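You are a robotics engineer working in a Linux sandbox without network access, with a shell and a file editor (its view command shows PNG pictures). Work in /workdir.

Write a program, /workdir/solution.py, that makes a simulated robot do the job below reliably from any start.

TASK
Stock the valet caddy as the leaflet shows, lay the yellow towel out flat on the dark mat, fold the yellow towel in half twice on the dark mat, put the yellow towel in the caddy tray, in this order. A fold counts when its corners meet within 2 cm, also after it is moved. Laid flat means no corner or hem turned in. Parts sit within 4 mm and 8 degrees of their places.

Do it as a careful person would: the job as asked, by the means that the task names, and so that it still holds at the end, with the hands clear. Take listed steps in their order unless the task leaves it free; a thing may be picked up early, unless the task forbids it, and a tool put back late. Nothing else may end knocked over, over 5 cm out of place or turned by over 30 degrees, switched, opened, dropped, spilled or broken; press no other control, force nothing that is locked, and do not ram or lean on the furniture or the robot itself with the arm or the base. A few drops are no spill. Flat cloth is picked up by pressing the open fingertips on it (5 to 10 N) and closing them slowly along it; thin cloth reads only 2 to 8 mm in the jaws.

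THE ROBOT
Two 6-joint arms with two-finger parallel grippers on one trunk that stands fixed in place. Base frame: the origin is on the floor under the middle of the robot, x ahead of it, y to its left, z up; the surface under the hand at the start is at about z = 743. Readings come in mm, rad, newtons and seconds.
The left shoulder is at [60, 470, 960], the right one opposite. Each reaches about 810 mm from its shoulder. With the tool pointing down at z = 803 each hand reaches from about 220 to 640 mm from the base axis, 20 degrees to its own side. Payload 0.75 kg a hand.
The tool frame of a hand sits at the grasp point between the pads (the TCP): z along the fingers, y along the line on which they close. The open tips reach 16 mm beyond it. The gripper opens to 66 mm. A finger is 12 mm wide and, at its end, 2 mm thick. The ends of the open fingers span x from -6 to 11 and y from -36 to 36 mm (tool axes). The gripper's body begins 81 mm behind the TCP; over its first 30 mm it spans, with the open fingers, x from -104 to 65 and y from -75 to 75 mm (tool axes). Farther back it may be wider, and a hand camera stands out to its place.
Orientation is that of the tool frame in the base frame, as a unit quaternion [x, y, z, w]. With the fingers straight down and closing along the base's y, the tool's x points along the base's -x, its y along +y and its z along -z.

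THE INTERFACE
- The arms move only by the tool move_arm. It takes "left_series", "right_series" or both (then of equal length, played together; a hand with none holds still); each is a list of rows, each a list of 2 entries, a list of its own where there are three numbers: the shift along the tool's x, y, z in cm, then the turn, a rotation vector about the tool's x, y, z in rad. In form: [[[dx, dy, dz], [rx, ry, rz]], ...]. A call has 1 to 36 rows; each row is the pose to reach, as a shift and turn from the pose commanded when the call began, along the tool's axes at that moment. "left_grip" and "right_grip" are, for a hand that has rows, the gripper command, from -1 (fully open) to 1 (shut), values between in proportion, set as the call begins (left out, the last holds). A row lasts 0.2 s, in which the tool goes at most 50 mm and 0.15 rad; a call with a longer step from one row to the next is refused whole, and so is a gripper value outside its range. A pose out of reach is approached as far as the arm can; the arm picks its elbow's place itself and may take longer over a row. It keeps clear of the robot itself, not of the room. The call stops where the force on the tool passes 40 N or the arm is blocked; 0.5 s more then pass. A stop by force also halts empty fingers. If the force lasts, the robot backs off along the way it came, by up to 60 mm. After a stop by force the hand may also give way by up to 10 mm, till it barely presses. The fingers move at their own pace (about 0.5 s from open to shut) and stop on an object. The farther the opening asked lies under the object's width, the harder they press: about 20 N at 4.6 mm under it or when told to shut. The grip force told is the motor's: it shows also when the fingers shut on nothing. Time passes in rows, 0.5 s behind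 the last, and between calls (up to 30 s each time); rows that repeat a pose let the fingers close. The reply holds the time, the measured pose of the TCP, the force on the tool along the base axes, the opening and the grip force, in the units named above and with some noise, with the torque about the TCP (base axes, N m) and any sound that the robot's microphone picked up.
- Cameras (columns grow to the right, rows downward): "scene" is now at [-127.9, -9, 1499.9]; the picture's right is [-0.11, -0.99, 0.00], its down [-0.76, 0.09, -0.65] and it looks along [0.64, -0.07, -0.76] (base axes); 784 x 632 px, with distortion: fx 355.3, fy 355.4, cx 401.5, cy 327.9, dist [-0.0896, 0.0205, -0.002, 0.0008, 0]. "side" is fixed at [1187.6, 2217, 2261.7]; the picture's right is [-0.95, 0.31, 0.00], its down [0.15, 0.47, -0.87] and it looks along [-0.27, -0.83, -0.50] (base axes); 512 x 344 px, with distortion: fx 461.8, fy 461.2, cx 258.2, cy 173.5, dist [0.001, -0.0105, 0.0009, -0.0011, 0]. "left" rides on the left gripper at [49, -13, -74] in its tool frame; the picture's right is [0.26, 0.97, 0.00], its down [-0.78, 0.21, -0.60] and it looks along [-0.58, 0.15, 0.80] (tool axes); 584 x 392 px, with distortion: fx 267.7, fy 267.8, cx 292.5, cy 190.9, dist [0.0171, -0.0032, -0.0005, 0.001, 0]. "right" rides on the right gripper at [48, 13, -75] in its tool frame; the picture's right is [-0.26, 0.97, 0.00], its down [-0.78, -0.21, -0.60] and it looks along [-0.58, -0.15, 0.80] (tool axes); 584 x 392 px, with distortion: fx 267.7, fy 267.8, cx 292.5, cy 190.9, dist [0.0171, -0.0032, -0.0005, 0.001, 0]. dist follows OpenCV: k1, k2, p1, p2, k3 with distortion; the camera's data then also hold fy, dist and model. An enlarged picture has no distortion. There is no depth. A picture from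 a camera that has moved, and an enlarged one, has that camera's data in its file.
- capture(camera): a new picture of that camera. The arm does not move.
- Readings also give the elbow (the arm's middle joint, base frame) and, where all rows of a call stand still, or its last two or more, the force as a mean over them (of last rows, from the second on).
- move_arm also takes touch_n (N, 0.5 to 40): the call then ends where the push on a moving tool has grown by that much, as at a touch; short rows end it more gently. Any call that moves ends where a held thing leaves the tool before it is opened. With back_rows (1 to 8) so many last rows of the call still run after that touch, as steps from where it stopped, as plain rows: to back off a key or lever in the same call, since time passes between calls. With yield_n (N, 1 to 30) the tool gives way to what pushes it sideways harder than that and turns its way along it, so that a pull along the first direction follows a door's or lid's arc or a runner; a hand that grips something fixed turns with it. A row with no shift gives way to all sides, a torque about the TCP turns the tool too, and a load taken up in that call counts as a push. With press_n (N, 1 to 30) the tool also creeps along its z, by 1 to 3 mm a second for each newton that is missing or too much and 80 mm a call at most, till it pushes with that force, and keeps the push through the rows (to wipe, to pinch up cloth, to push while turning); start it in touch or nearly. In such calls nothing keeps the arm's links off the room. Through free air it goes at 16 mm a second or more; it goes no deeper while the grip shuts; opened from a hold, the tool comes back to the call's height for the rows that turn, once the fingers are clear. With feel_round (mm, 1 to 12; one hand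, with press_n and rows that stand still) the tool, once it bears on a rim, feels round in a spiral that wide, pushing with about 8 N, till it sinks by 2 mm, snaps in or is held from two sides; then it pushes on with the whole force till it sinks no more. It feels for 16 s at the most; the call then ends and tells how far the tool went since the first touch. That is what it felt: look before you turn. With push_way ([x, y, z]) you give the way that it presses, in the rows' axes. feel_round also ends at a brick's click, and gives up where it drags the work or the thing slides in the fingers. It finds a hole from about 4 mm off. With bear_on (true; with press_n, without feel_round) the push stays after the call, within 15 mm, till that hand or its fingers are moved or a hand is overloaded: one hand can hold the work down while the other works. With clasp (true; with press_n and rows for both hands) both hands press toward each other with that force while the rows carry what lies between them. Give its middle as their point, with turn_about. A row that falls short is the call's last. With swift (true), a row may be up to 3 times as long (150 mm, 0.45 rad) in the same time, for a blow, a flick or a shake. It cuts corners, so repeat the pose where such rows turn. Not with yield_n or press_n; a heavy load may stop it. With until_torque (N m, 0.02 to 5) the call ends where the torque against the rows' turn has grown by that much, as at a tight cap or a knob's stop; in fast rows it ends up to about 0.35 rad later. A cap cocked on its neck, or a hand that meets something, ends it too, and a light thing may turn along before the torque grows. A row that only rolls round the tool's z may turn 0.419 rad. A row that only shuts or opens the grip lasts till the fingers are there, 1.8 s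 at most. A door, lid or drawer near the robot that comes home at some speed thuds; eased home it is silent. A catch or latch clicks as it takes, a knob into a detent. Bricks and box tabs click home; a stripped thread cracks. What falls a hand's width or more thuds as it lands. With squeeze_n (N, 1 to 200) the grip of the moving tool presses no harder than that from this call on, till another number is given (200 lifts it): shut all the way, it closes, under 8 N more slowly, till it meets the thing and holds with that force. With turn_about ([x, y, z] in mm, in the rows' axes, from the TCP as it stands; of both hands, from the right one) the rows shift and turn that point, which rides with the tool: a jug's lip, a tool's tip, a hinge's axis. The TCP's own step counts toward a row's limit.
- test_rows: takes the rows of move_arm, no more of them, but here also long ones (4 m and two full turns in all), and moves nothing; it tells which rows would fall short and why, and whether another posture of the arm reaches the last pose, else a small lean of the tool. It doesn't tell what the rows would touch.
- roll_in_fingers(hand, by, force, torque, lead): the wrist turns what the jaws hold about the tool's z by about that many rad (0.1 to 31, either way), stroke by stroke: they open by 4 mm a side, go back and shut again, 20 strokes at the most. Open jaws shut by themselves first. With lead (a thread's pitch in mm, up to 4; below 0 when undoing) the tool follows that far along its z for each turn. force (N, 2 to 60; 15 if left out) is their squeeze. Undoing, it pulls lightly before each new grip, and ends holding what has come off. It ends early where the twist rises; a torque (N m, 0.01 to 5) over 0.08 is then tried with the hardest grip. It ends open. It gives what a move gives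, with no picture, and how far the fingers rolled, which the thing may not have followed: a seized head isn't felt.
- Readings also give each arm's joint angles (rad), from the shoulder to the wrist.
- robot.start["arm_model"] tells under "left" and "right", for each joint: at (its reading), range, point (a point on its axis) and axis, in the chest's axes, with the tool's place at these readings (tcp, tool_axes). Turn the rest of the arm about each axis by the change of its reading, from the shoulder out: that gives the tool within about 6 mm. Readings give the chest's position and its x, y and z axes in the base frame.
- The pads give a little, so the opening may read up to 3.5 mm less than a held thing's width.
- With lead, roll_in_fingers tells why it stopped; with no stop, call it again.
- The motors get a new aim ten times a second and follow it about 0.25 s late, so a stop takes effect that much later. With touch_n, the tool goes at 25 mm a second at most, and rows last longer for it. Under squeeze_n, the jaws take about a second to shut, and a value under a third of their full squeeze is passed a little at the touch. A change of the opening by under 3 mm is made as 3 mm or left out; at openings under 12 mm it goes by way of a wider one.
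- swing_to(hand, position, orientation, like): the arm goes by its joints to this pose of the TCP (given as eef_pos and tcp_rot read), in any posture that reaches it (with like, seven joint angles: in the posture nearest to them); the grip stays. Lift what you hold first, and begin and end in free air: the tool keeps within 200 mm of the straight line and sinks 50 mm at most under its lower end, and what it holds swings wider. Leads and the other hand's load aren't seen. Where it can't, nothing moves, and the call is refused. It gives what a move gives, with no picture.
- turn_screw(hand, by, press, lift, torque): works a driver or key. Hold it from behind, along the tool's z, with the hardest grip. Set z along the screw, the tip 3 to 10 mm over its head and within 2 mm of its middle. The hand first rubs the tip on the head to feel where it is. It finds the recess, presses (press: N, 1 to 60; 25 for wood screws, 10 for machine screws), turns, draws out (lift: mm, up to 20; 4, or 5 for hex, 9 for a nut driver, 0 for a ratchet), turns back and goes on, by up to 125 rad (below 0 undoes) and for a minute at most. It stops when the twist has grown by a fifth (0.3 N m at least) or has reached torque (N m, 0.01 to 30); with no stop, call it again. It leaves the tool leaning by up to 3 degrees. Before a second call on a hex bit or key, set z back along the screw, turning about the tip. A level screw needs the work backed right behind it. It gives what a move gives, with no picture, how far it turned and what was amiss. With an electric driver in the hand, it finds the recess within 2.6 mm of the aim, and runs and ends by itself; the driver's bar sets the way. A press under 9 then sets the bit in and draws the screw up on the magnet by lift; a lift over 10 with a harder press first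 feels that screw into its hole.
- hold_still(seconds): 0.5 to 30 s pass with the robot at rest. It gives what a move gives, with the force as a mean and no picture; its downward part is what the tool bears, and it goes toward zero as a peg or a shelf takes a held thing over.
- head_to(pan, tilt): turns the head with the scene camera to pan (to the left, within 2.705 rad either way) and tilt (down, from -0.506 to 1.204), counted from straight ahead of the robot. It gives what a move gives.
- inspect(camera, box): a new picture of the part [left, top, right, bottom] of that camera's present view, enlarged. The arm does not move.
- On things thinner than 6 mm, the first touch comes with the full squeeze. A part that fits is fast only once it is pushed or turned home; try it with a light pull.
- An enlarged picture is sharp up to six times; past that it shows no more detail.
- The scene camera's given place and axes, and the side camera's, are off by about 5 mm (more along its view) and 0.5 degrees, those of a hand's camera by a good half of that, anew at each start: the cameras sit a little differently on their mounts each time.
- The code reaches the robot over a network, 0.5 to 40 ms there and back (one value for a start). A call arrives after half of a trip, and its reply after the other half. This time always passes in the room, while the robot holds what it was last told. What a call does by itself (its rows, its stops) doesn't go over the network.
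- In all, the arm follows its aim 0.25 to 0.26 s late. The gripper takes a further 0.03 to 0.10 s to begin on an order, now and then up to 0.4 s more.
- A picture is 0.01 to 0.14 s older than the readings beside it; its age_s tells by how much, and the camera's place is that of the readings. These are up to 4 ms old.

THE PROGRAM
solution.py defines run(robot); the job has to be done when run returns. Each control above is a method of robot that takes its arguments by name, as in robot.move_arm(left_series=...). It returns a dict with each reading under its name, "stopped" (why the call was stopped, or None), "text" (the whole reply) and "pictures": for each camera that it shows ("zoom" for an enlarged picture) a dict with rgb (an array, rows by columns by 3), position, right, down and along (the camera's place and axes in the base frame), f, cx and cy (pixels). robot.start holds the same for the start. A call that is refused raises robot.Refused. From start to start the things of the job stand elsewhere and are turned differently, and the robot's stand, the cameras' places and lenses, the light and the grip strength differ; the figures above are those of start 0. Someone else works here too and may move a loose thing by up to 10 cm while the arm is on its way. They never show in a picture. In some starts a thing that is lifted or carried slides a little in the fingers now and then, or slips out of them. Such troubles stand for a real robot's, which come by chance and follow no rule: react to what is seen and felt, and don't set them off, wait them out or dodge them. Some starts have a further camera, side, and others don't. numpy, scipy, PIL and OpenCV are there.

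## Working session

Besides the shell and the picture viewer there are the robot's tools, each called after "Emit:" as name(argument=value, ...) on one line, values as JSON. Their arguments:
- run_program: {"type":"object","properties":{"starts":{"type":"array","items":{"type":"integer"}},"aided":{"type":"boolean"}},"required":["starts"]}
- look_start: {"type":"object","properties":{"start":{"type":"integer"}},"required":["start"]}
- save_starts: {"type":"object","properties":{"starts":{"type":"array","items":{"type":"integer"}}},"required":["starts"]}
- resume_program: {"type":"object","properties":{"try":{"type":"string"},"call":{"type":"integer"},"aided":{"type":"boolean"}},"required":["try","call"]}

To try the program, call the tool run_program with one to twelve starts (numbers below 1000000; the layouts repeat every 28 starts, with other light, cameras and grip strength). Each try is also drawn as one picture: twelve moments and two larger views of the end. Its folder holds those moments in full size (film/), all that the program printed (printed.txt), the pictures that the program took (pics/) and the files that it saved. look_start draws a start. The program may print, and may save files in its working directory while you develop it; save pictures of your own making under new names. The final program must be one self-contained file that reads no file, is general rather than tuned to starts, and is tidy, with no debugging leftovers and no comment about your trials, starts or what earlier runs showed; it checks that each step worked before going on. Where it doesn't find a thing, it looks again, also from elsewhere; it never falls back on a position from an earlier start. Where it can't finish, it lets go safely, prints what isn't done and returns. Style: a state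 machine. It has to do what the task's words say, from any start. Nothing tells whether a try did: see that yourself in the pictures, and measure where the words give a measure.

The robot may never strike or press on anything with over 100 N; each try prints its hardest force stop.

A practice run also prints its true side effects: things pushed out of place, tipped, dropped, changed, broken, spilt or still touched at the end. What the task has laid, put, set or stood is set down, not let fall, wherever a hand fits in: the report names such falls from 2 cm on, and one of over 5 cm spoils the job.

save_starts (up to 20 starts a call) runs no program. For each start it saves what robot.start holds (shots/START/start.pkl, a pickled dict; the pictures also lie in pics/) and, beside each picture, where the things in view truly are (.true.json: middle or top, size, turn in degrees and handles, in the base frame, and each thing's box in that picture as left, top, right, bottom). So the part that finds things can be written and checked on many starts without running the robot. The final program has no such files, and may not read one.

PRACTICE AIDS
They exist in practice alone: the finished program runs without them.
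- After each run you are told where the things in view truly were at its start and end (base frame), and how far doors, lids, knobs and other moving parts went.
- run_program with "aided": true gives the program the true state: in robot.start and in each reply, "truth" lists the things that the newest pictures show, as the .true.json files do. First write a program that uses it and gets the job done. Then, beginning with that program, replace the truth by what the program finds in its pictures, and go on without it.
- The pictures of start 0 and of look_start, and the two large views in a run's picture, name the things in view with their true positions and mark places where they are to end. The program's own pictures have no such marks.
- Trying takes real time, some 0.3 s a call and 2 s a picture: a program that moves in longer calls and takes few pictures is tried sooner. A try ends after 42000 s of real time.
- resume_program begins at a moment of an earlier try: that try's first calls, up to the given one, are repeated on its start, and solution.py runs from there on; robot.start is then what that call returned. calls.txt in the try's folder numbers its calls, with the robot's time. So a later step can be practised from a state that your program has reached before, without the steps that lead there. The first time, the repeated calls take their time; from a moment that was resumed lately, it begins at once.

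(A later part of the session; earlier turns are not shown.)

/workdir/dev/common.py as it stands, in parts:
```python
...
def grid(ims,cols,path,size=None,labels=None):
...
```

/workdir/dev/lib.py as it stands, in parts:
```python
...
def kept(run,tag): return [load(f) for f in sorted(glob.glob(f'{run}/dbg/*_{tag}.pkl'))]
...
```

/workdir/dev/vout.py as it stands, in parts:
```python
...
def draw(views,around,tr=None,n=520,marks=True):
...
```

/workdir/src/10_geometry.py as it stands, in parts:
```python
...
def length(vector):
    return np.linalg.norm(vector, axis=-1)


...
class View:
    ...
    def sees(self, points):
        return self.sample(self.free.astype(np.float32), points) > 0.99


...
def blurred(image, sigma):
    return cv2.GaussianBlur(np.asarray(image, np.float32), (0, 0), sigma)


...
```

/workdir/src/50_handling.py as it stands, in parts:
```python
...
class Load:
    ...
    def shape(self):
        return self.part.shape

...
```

View /workdir/view/a.png

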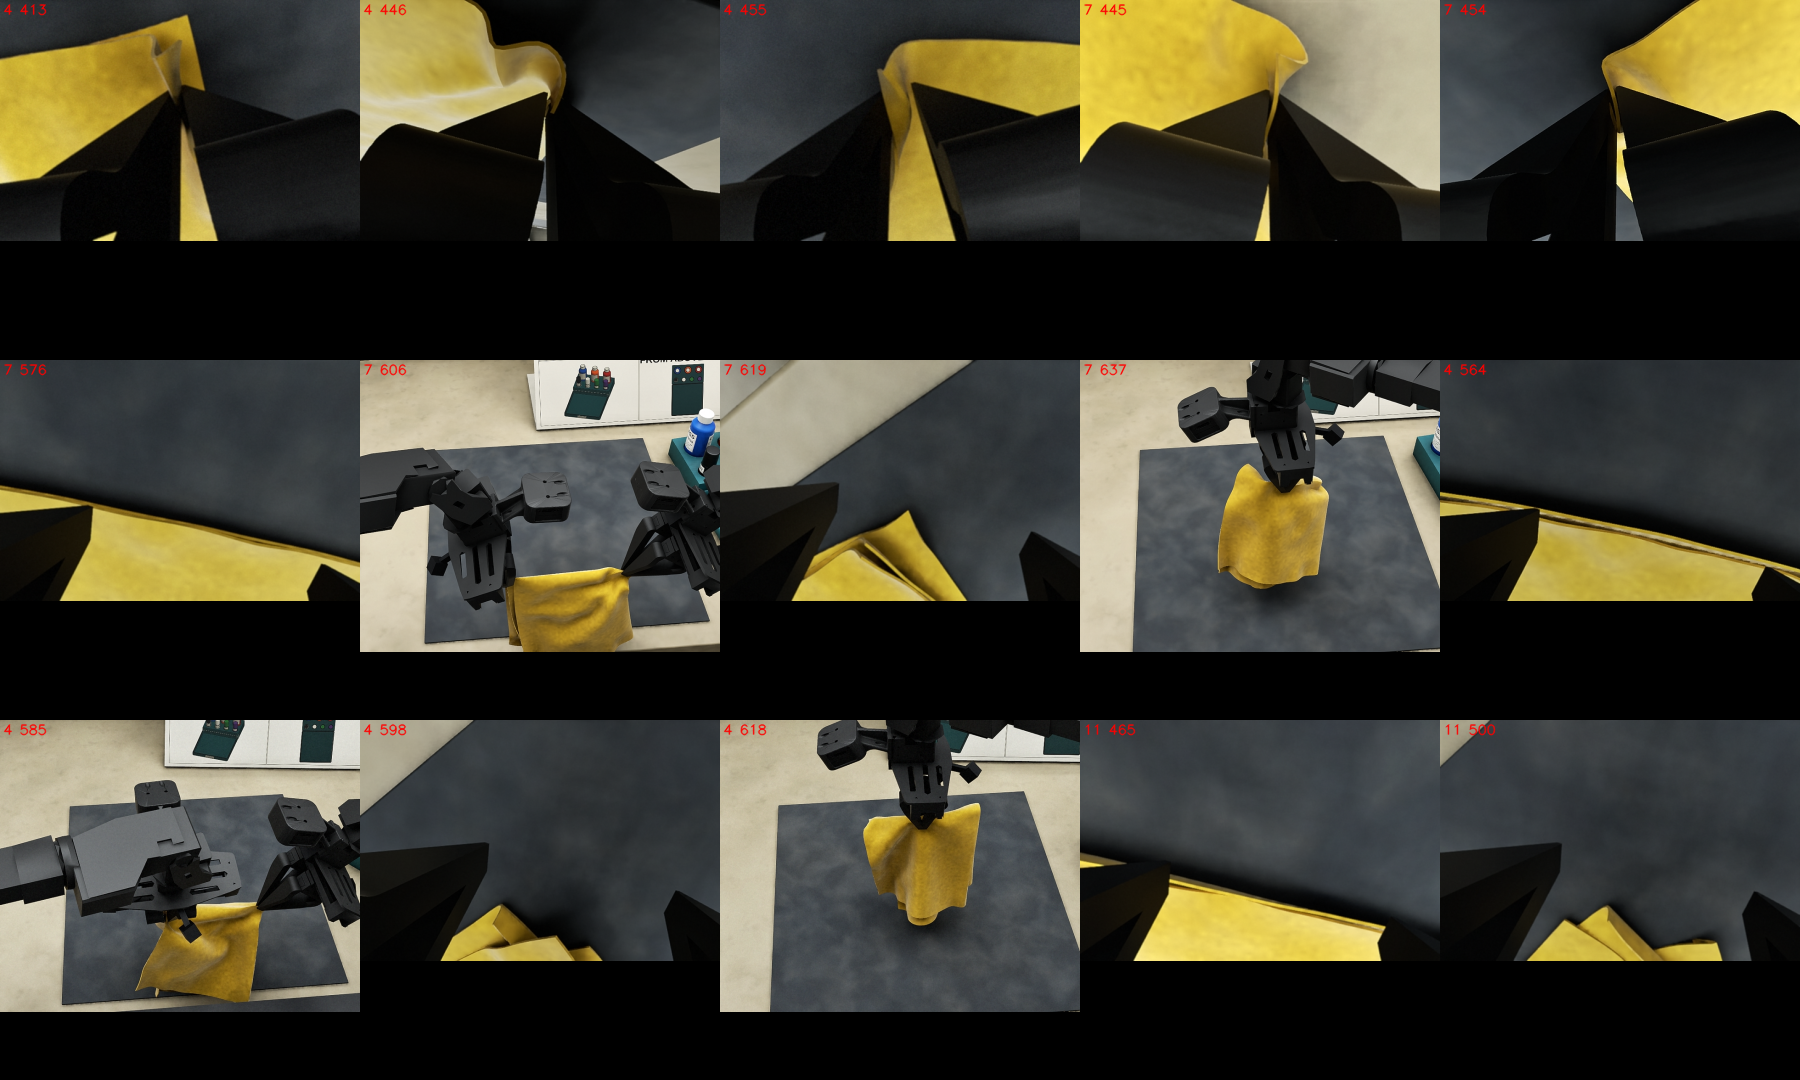

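```bash
python3 -c "import mujoco; print(mujoco.__version__)"; python3 -m pip list 2>/dev/null | tr -s ' ' | tr '\n' ';' | cut -c1-1500; which gcc g++ cc clang; free -g | head -2
```

```text
3.10.0
               total        used        free      shared  buff/cache   available
Mem:               3           0           2           0           0           3which: no gcc in (/usr/local/sbin:/usr/local/bin:/usr/sbin:/usr/bin:/sbin:/bin)
which: no g++ in (/usr/local/sbin:/usr/local/bin:/usr/sbin:/usr/bin:/sbin:/bin)
which: no cc in (/usr/local/sbin:/usr/local/bin:/usr/sbin:/usr/bin:/sbin:/bin)
which: no clang in (/usr/local/sbin:/usr/local/bin:/usr/sbin:/usr/bin:/sbin:/bin)
```

```bash
cd /workdir/dev && python3 - <<'E'
from vout import *
R=lambda s:f'/workdir/runs/044_start{s}'
ims=[]
def enh(im,box,s=6):
    x0,y0,x1,y1=[int(v) for v in np.array(box)*np.tile(im.shape[1::-1],2)]
    c=im[y0:y1,x0:x1].astype(np.float32); g=c.mean(2); h=blurred(g,1.2)-blurred(g,s)
    return np.dstack([np.clip(128+h*14,0,255).astype(np.uint8)]*3)
k=kept(R(7),'p_hang3')[0]['obj'].rgb; print(k.shape); ims.append(enh(k,(.33,.33,.73,.82),10))
k=kept(R(7),'p_hangf2')[0]['obj'].rgb; ims.append(enh(k,(.38,.62,.8,1),10))
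for s,i in ((7,4),(4,4)):
    k=kept(R(s),'scan')[i]; im,o=draw(k['obj'],k['around'],None,360,False); ims.append(enh(im,(0,0,1,1),8))
grid(ims,2,'/workdir/view/a.png',size=(720,720),labels=list('abcd'))
E
grep -n -B6 -A3 "passed its limit" ../runs/044_start7/log.txt ../runs/044_start25/log.txt | cut -d: -f2- | cut -c1-170; tail -5 ../runs/044_start1/log.txt | cut -c1-330; tail -4 ../runs/044_start22/log.txt | cut -c1-330;  grep -m1 -B2 "TROUBLE a move" ../runs/044_start26/log.txt | cut -c1-330
```

```text
(636, 784, 3)
../runs/044_start7/log.txt-421-[589 978s 2727r]   pressed [453.2,-46.8,749.8] [-8.3,9.1,9.0]
../runs/044_start7/log.txt-422-[595 986s 2780r]   pressed [449.6,-27.4,748.7] [-7.1,10.1,9.2]
../runs/044_start7/log.txt-423-[597 986s 2783r] TOWEL peeled [[302.0,-31.0,761.0],[608.0,-14.0,750.0],[613.0,-16.0,751.0],[297.0,-32.0,754.0]] open 0.50 top 761.00 {}
../runs/044_start7/log.txt-424-[598 990s 2810r]   pinched [451.8,-29.0,748.4] 3.60
../runs/044_start7/log.txt-425-[601 994s 2862r]   pinched [456.8,-159.0,751.8] 2.60
../runs/044_start7/log.txt-426-[605 1001s 2909r] TOWEL hangf2 [[224.0,-43.0,778.0],[264.0,-34.0,773.0],[259.0,-20.0,770.0],[231.0,-41.0,774.0]] open 0.09 top 929.00 {}
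427:[608 1007s 2966r]    ! move_arm stopped in row 1 (right hand): the force on the tool passed its limit at 51 N (the readings are from after the stop); the commanded po
../runs/044_start7/log.txt-428-[615 1020s 2988r] TOWEL fold2 [[322.0,-38.0,765.0],[326.0,-23.0,745.0],[320.0,-14.0,747.0],[319.0,-35.0,760.0]] open 0.26 top 773.00 {}
../runs/044_start7/log.txt-429-[615 1020s 2988r] FOLD2 [25.0,30.0,7.0,11.0,20.0,25.0]
../runs/044_start7/log.txt-430-[619 1031s 2999r] measures [392.6,-99.9] -0.05 [5.8,10.6,-3.0,-7.1] rag 13.21 area 0.27
--
../runs/044_start25/log.txt-314-[408 633s 1063r]   stretch 362.15 2.54
../runs/044_start25/log.txt-315-[409 634s 1068r]   stretch 370.90 1.69
../runs/044_start25/log.txt-316-[410 635s 1074r]   stretch 378.71 2.38
../runs/044_start25/log.txt-317-[411 636s 1079r]   stretch 387.02 1.94
../runs/044_start25/log.txt-318-[413 638s 1091r] TOWEL hang1 [[248.0,35.0,809.0],[226.0,-158.0,1011.0],[197.0,40.0,815.0],[238.0,250.0,1003.0]] open 0.33 top 1018.00 {}
../runs/044_start25/log.txt-319-[415 644s 1137r]   brush from [517.3,-152.8,758.3]
320:[417 647s 1156r]    ! move_arm stopped in row 6 (right hand): the force on the tool passed its limit at 40 N (the readings are from after the stop); the commanded pos
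../runs/044_start25/log.txt-321-[417 647s 1156r]   brush to [513.2,-163.2,762.1]
../runs/044_start25/log.txt-322-[419 648s 1165r] TOWEL triangle [[344.0,31.0,744.0],[517.0,-168.0,750.0],[307.0,41.0,744.0],[534.0,246.0,757.0]] open 0.52 top 773.00 {}
../runs/044_start25/log.txt-323-[419 648s 1165r] == TAKE_SECOND
[525 850s 2349r] TOWEL hangf1 [[261.0,55.0,784.0],[561.0,43.0,802.0],[582.0,15.0,772.0],[276.0,34.0,756.0]] open 0.10 top 926.00 {}
[525 850s 2349r] 276.43 277.31
[526 855s 2389r]    ! move_arm left hand out of reach, approached as far as the arm can: row 20 (row 20: the arm would meet the robot's body; short by 9.0 mm and 0.017 rad)
[526 855s 2389r] TROUBLE a move ended early: out of reach
[526 855s 2389r] end
[683 1131s 3611r] 272.79 273.76
[684 1136s 3628r]    ! move_arm left hand out of reach, approached as far as the arm can: row 20 (row 20: the arm would meet the robot's body; short by 6.0 mm and 0.017 rad)
[684 1136s 3628r] TROUBLE a move ended early: out of reach
[684 1136s 3628r] end
[517 858s 2449r] SAVED job
[518 862s 2452r]    ! move_arm left hand out of reach, approached as far as the arm can: row 14 (row 14: the arm would meet the robot's body; short by 5.0 mm and 0.0 rad)
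[518 862s 2452r] TROUBLE a move ended early: out of reach
```

View /workdir/view/a.png

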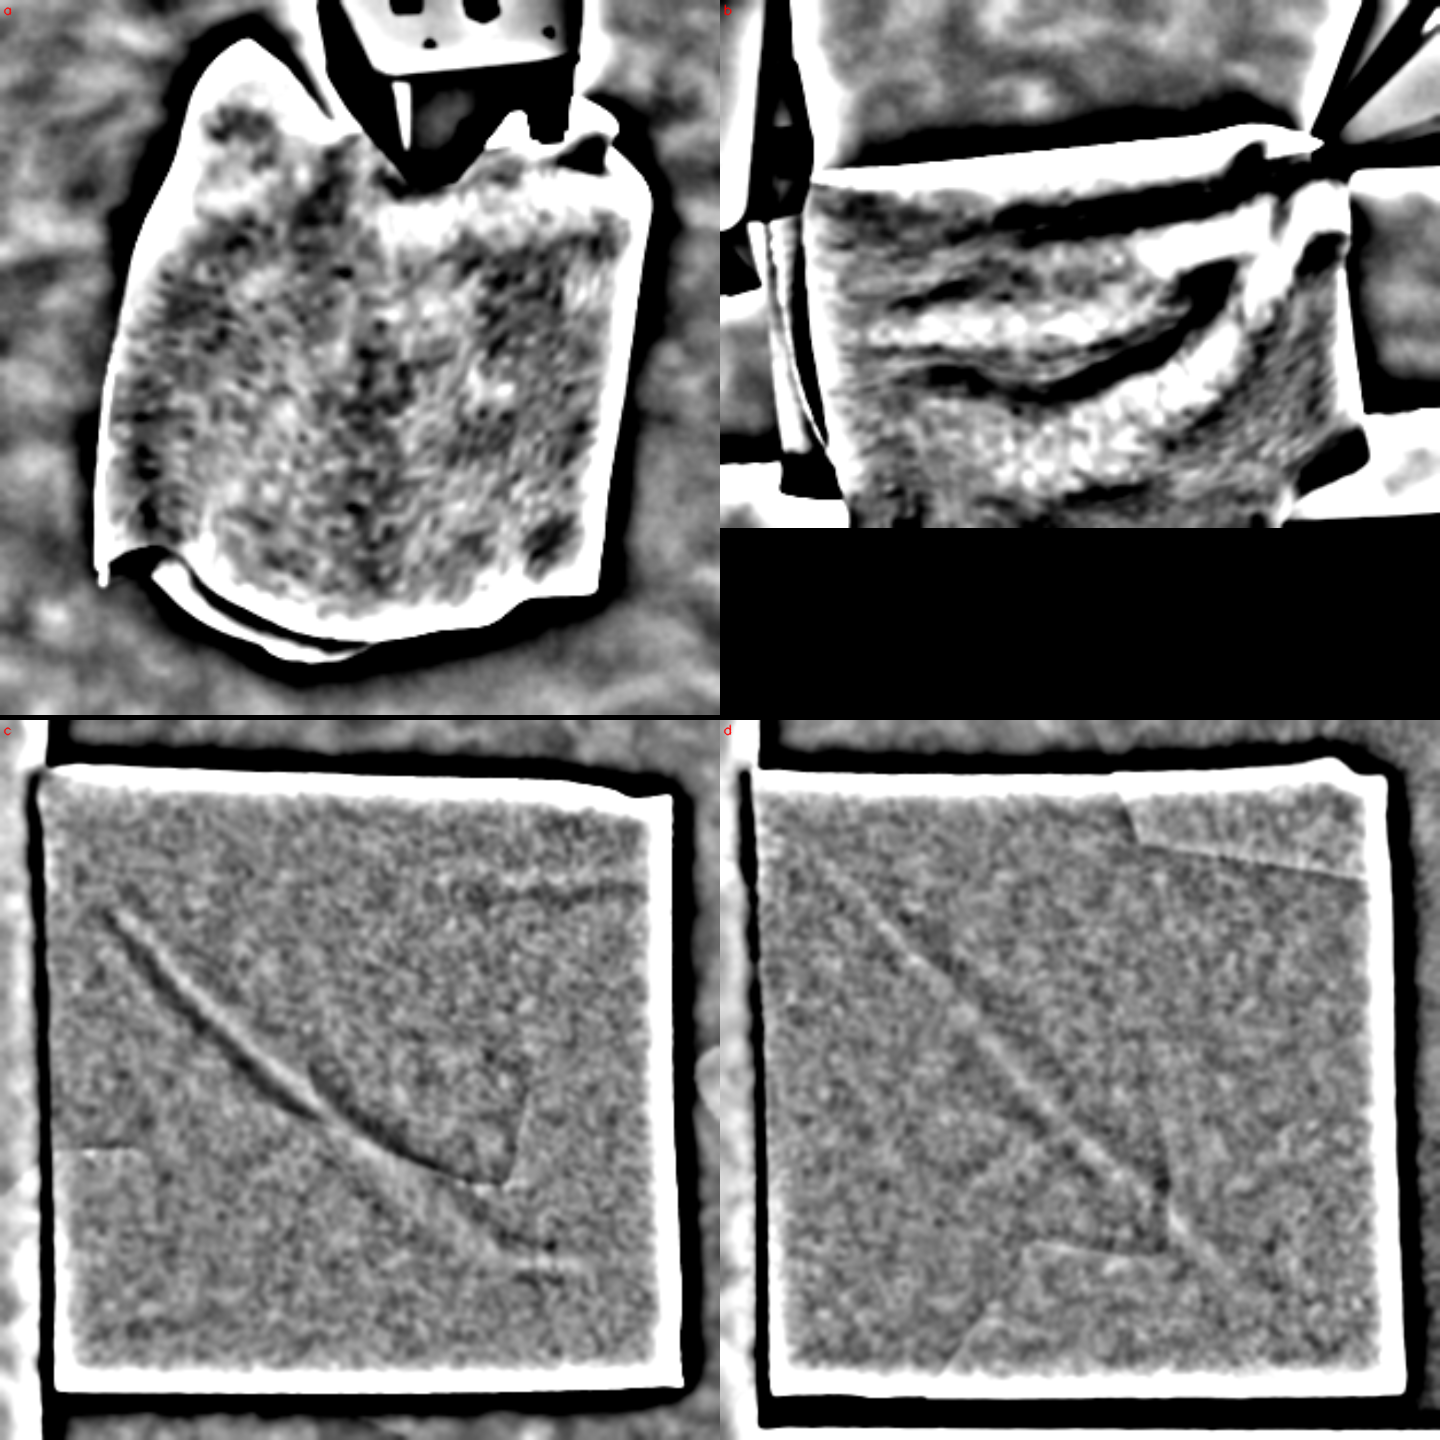

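```bash
cd /workdir && cat src/40_kit.py | sed -n 1,215p
```

```text
# ---------------------------------------------------------------- seeing the kit

@dataclass(frozen=True)
class Shape:
    """A turned part: its size, and the height above its foot at which it is gripped."""
    height: float
    radius: float
    top_radius: float
    shoulder: float
    cap: float
    grip: float


BOTTLE = Shape(height=120.0, radius=21.0, top_radius=12.3, shoulder=88.0, cap=16.0, grip=76.0)
STICK = Shape(height=85.0, radius=12.0, top_radius=12.0, shoulder=85.0, cap=0.0, grip=65.0)


@dataclass(frozen=True)
class Part:
    name: str
    shape: Shape
    colour: str


PARTS = [Part("glass cleaner bottle", BOTTLE, "blue"), Part("wax bottle", BOTTLE, "orange"),
         Part("wheel cleaner bottle", BOTTLE, "red"), Part("touch-up paint stick", STICK, "black"),
         Part("lacquer stick", STICK, "white"), Part("door seal stick", STICK, "green"),
         Part("lock oil stick", STICK, "purple")]
# Hue and its tolerance in degrees, and the least saturation.
HUES = {"red": (0, 11, 0.5), "orange": (22, 10, 0.55), "yellow": (47, 14, 0.36), "green": (127, 28, 0.25),
        "teal": (188, 14, 0.25), "blue": (220, 14, 0.5), "purple": (270, 22, 0.22)}

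# The caddy in its own frame: a block with holes, and the tray toward -y.
BLOCK_Z, HOLE_Z, TRAY_Z = 780.0, 748.0, 744.0
BLOCK = np.array([[-102.0, 42.0], [102.0, 42.0], [102.0, 161.0], [-102.0, 161.0]])
TRAY_MIDDLE, TRAY_HALF = np.array([0.0, -59.0]), 96.0
HOLES = {BOTTLE: np.array([[x, 126.5] for x in (-68.0, 0.0, 68.0)]),
         STICK: np.array([[x, 67.5] for x in (-76.5, -25.5, 25.5, 76.5)])}
HOLE_PLAY = 2.0


def ramp(value, low, high):
    return np.clip((value - low) / (high - low), 0, 1)


def likeness(rgb, colour):
    """How much each pixel looks like a colour, from 0 to 1."""
    hue, saturation, value = cv2.split(cv2.cvtColor(blurred(rgb, 0.8) / 255, cv2.COLOR_RGB2HSV))
    light = np.percentile(value, 85)
    if colour == "white":
        return ramp(saturation, 0.13, 0.07) * ramp(value, 0.85 * light, 1.12 * light)
    if colour == "black":
        around = cv2.morphologyEx(value, cv2.MORPH_CLOSE, np.ones((45, 45)))
        return ramp(value / (around + 0.02), 0.8, 0.55) * ramp(saturation * value, 0.1, 0.06)
    middle, tolerance, least = HUES[colour]
    return (ramp(np.abs((hue - middle + 180) % 360 - 180), 1.2 * tolerance, 0.8 * tolerance)
            * ramp(saturation, 0.85 * least, 1.15 * least) * ramp(value, 0.08, 0.16))


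def plan_grid(low, high, step):
    """Points on the bench, indexed by x and then by y."""
    return np.dstack(np.meshgrid(*(np.arange(a, b, step) for a, b in zip(low, high)), indexing="ij"))


def ring(radius, count=32):
    """A circle as short edge segments."""
    angles = np.linspace(0, 2 * math.pi, count, endpoint=False)
    return radius * heading(angles[:, None] + [0.0, 0.02])


def line(start, end, count=10):
    shares = np.linspace(0.05, 0.95, count)[:, None] + [0.0, 0.01]
    return start + shares[..., None] * (end - start)


def fit_edges(view, model, spans, colour=None):
    """The values, each within its span, at which the model's edge segments best meet edges
    in the picture, and the contrast along them there. With a colour, each segment has a third
    point, on the side where that colour is to be."""
    spans = np.array(spans, float)
    values = np.zeros(len(spans))
    steps = np.linspace(-1, 1, {2: 61, 3: 21, 4: 11}[len(spans)])
    trials = np.array(list(itertools.product(steps, repeat=len(spans))), np.float32)
    like = likeness(view.rgb, colour) if colour else None
    for share in (1.0, 0.25, 0.08):
        segments = model(values)
        seen = view.sees(segments[:, 0])
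        if seen.sum() < 12:
            return values, 0.0
        pixels = view.project(segments[seen])
        normals = across(unit(pixels[:, 1] - pixels[:, 0]))
        shifts = np.array([((view.project(model(values + change)[seen, 0]) - pixels[:, 0]) * normals).sum(1)
                           for change in np.diag(share * spans)], np.float32)
        reach = math.ceil(np.abs(shifts).sum(0).max()) + 8
        spots = pixels[:, :1] + np.arange(-reach, reach, 0.25)[:, None] * normals[:, None]

        def slope(image, width):
            return ndimage.gaussian_filter1d(pick(image, spots), 4 * width, axis=1, order=1) * 10 * width

        light = ndimage.gaussian_filter1d(pick(view.rgb, spots).mean(2), 16, axis=1)
        strength = np.sqrt(np.tanh(2 * length(slope(view.rgb, 1.0)) / (light + 25)) / 2)
        if colour:
            inward = np.sign(((pixels[:, 2] - pixels[:, 0]) * normals).sum(1))
            strength *= 1 + 0.8 * np.clip(1.5 * inward[:, None] * slope(like, 1.5), -1, 0.4)
        strength *= pick(view.free, spots) > 0.99
        stride = 4 * (steps[1] - steps[0]) * np.abs(shifts).mean(1).max()
        strength = ndimage.maximum_filter1d(strength, 1 + 2 * int(stride / 2), axis=1)
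        scores = strength[np.arange(len(pixels)), np.rint((trials @ shifts + reach) * 4).astype(int)]
        best = (scores.mean(1) - 0.01 * ((values / spans + share * trials) ** 2).sum(1)).argmax()
        values = values + share * spans * trials[best]
    return values, float(scores[best].mean() ** 2)


def part_edges(shape, foot, axis, eye):
    """The edges by which a part with this foot and axis shows to an eye, each with a point on
    the side of the body's colour, or its own start where that is neither side."""
    side = unit(np.cross(axis, eye - foot))
    plane = np.array([side, np.cross(axis, side)])      # its second axis points away from the eye
    rim, sole = ring(shape.top_radius) @ plane, ring(shape.radius - 0.3)[19:30] @ plane
    far, near = foot + shape.height * axis + rim[:17], foot + (shape.height - shape.cap) * axis + rim[19:30]
    edges = [(far, far[:, :1] - (shape.cap == 0) * 0.5 * rim[:17, :1]),
             (near, near[:, :1] - (shape.cap > 0) * 5 * axis),
             (foot + axis + sole, foot + 9 * axis + sole[:, :1])]
    tangent = math.asin(min(shape.radius / max((foot - eye) @ plane[1], 1.0), 0.9))
    for angle in (-tangent, math.pi + tangent):
        outward = shape.radius * heading(angle) @ plane
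        flank = line(foot + outward + 0.1 * shape.shoulder * axis, foot + outward + shape.shoulder * axis, 14)
        edges.append((flank, flank[:, :1] - 0.5 * outward))
    return np.concatenate([np.concatenate(pair, 1) for pair in edges])


def roundness(view, grid, z, radius):
    """How well a level circle about each point of a grid shows as an edge, from 0 to 1."""
    step = round(grid[1, 0, 0] - grid[0, 0, 0])
    points = at(plan_grid(grid[0, 0], grid[-1, -1] + 0.5, 1.0), z)
    slope = np.gradient(blurred(np.log(view.sample(blurred(view.rgb.mean(2), 0.7), points) + 12), 0.8))
    strength = np.tanh(np.hypot(*slope) / 0.04) * view.sees(points)
    offsets = plan_grid([-16, -16], [17, 17], 1.0)
    band = np.exp(-((length(offsets) - radius) / 1.2) ** 2)
    slope_angle, band_angle = np.arctan2(*slope), np.arctan2(offsets[..., 0], offsets[..., 1])
    match = sum(cv2.filter2D(strength * wave(2 * slope_angle), -1, band * wave(2 * band_angle) / band.sum())
                for wave in (np.cos, np.sin))
    return ndimage.maximum_filter(match, step)[::step, ::step]


def find_parts(views, parts, low, high, level=BENCH_Z):
    """Where the parts stand within a rectangle, and how sure each is (0 to 1)."""
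    step = 3.0
    grid = plan_grid(np.subtract(low, 40), np.add(high, 40), step)
    totals, weights = ({part: np.zeros(grid.shape[:2]) for part in parts} for _ in range(2))

    def mean_over(image, radius, inner=None):
        offsets = length(plan_grid([-36, -36], [37, 37], step))
        kernel = ((offsets <= radius) & (offsets >= (inner or 0))).astype(np.float32)
        return cv2.filter2D(image, -1, kernel / kernel.sum())

    for view in views:
        for part in parts:
            shape = part.shape
            body = likeness(view.rgb, part.colour) * view.free
            top = likeness(view.rgb, "white") * view.free if shape is BOTTLE else body
            high_up, lower = (at(grid, level + z) for z in (shape.height, 0.85 * shape.shoulder))
            face, rim = view.sample(top, high_up), shape.top_radius
            score = mean_over(face, rim - 3) - 1.1 * mean_over(face, rim + 9, rim + 3)
            if shape is BOTTLE:
                score = np.minimum(score + 0.3, 2 * mean_over(view.sample(body, lower), shape.radius - 2))
            elif part.colour == "black":
                column = [view.sample(body, at(grid, level + z)) for z in (12, 52, 68)]
                flank = sum(mean_over(face, rim - 4) - 0.8 * mean_over(face, rim + 12, rim + 4)
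                            for face in column) / len(column)
                score = ramp(flank, 0.0, 0.3) * 1.8 * (roundness(view, grid, level + shape.height, rim) - 0.3)
            elif part.colour == "white":
                capped = sum(likeness(view.rgb, other.colour) for other in PARTS if other.shape is BOTTLE)
                score = score - 3 * mean_over(view.sample(capped, high_up), rim + 7)
            weight = mean_over(view.sample(view.free, high_up), rim + 6) > 0.97
            weight = weight * ramp(-unit(high_up - view.origin)[..., 2], 0.45, 0.75)
            totals[part] += weight * np.maximum(score, 0)
            weights[part] += weight
    found = {}
    for part in parts:
        scores = totals[part] / (weights[part] + 0.3) * np.all((grid >= low) & (grid <= high), -1)
        best = np.unravel_index(scores.argmax(), scores.shape)
        found[part] = grid[best], float(scores[best])
    return found


def measure_standing(view, part, foot):
    """The foot of an upright part, refined on its edges; None if they do not show."""
    shift, contrast = fit_edges(
        view, lambda shift: part_edges(part.shape, foot + at(shift, 0.0), UP, view.origin), [10, 10], part.colour)
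    return foot + at(shift, 0.0) if contrast > 0.22 else None


def without(view, shape, foot, axis=UP):
    """A copy of a view in which a part counts as hiding what is behind it."""
    side = unit(np.cross(axis, [1.0, 0.0, 0.0]))
    circle = ring(1.0)[:, 0] @ [side, np.cross(axis, side)]
    sections = ((0.0, shape.radius), (shape.shoulder, shape.radius), (shape.height, shape.top_radius))
    return view.behind([np.vstack([foot + z * axis + (radius + 2) * circle for z, radius in sections])])


def find_caddy(views, low, high):
    """The caddy's frame within a rectangle of the bench, and how sure it is (0 to 1)."""
    step = 4.0
    grid = plan_grid(np.subtract(low, 200), np.add(high, 200), step)
    points = at(grid, BLOCK_Z)
    votes, counts = np.zeros(grid.shape[:2]), np.zeros(grid.shape[:2])
    for view in views:
        value = view.rgb.max(2)
        teal = likeness(view.rgb, "teal")
        if teal.sum() > 300:
            teal = teal * (value > 0.62 * np.percentile(value[teal > 0.5], 70))
        seen = view.sees(points) & (unit(points - view.origin)[..., 2] < -0.5)
        votes += seen * (2 * view.sample(teal, points) - 1)
        counts += seen
```

```bash
cd /workdir/dev && python3 - <<'E'
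from vout import *
R=lambda s:f'/workdir/runs/044_start{s}'
ims=[];lab=[]
for s,name in ((5,'wheel cleaner bottle'),(12,'wax bottle'),(18,'glass cleaner bottle')):
    ks=kept(R(s),'items'); k=ks[1]; T=k['truth']
    print(s,[(n[:5],t['centre'],t['tilt']) for n,t in T.items() if t.get('tilt',0)>3])
    c=np.array(T[name]['centre'])
    vs=sorted([v for v in k['obj'] if v.sees(c[None])[0]],key=lambda v:length(v.origin-c))[:2]
    for v in vs: ims.append(v.rgb); lab.append(str(s))
grid(ims,3,'/workdir/view/a.png',size=(584,392),labels=lab)
E
```

```text
5 [('wheel', [374.0, 264.0, 761.0], 90), ('touch', [414.0, 354.0, 753.0], 90)]
12 []
18 [('glass', [229.0, 4.0, 794.0], 53)]
```

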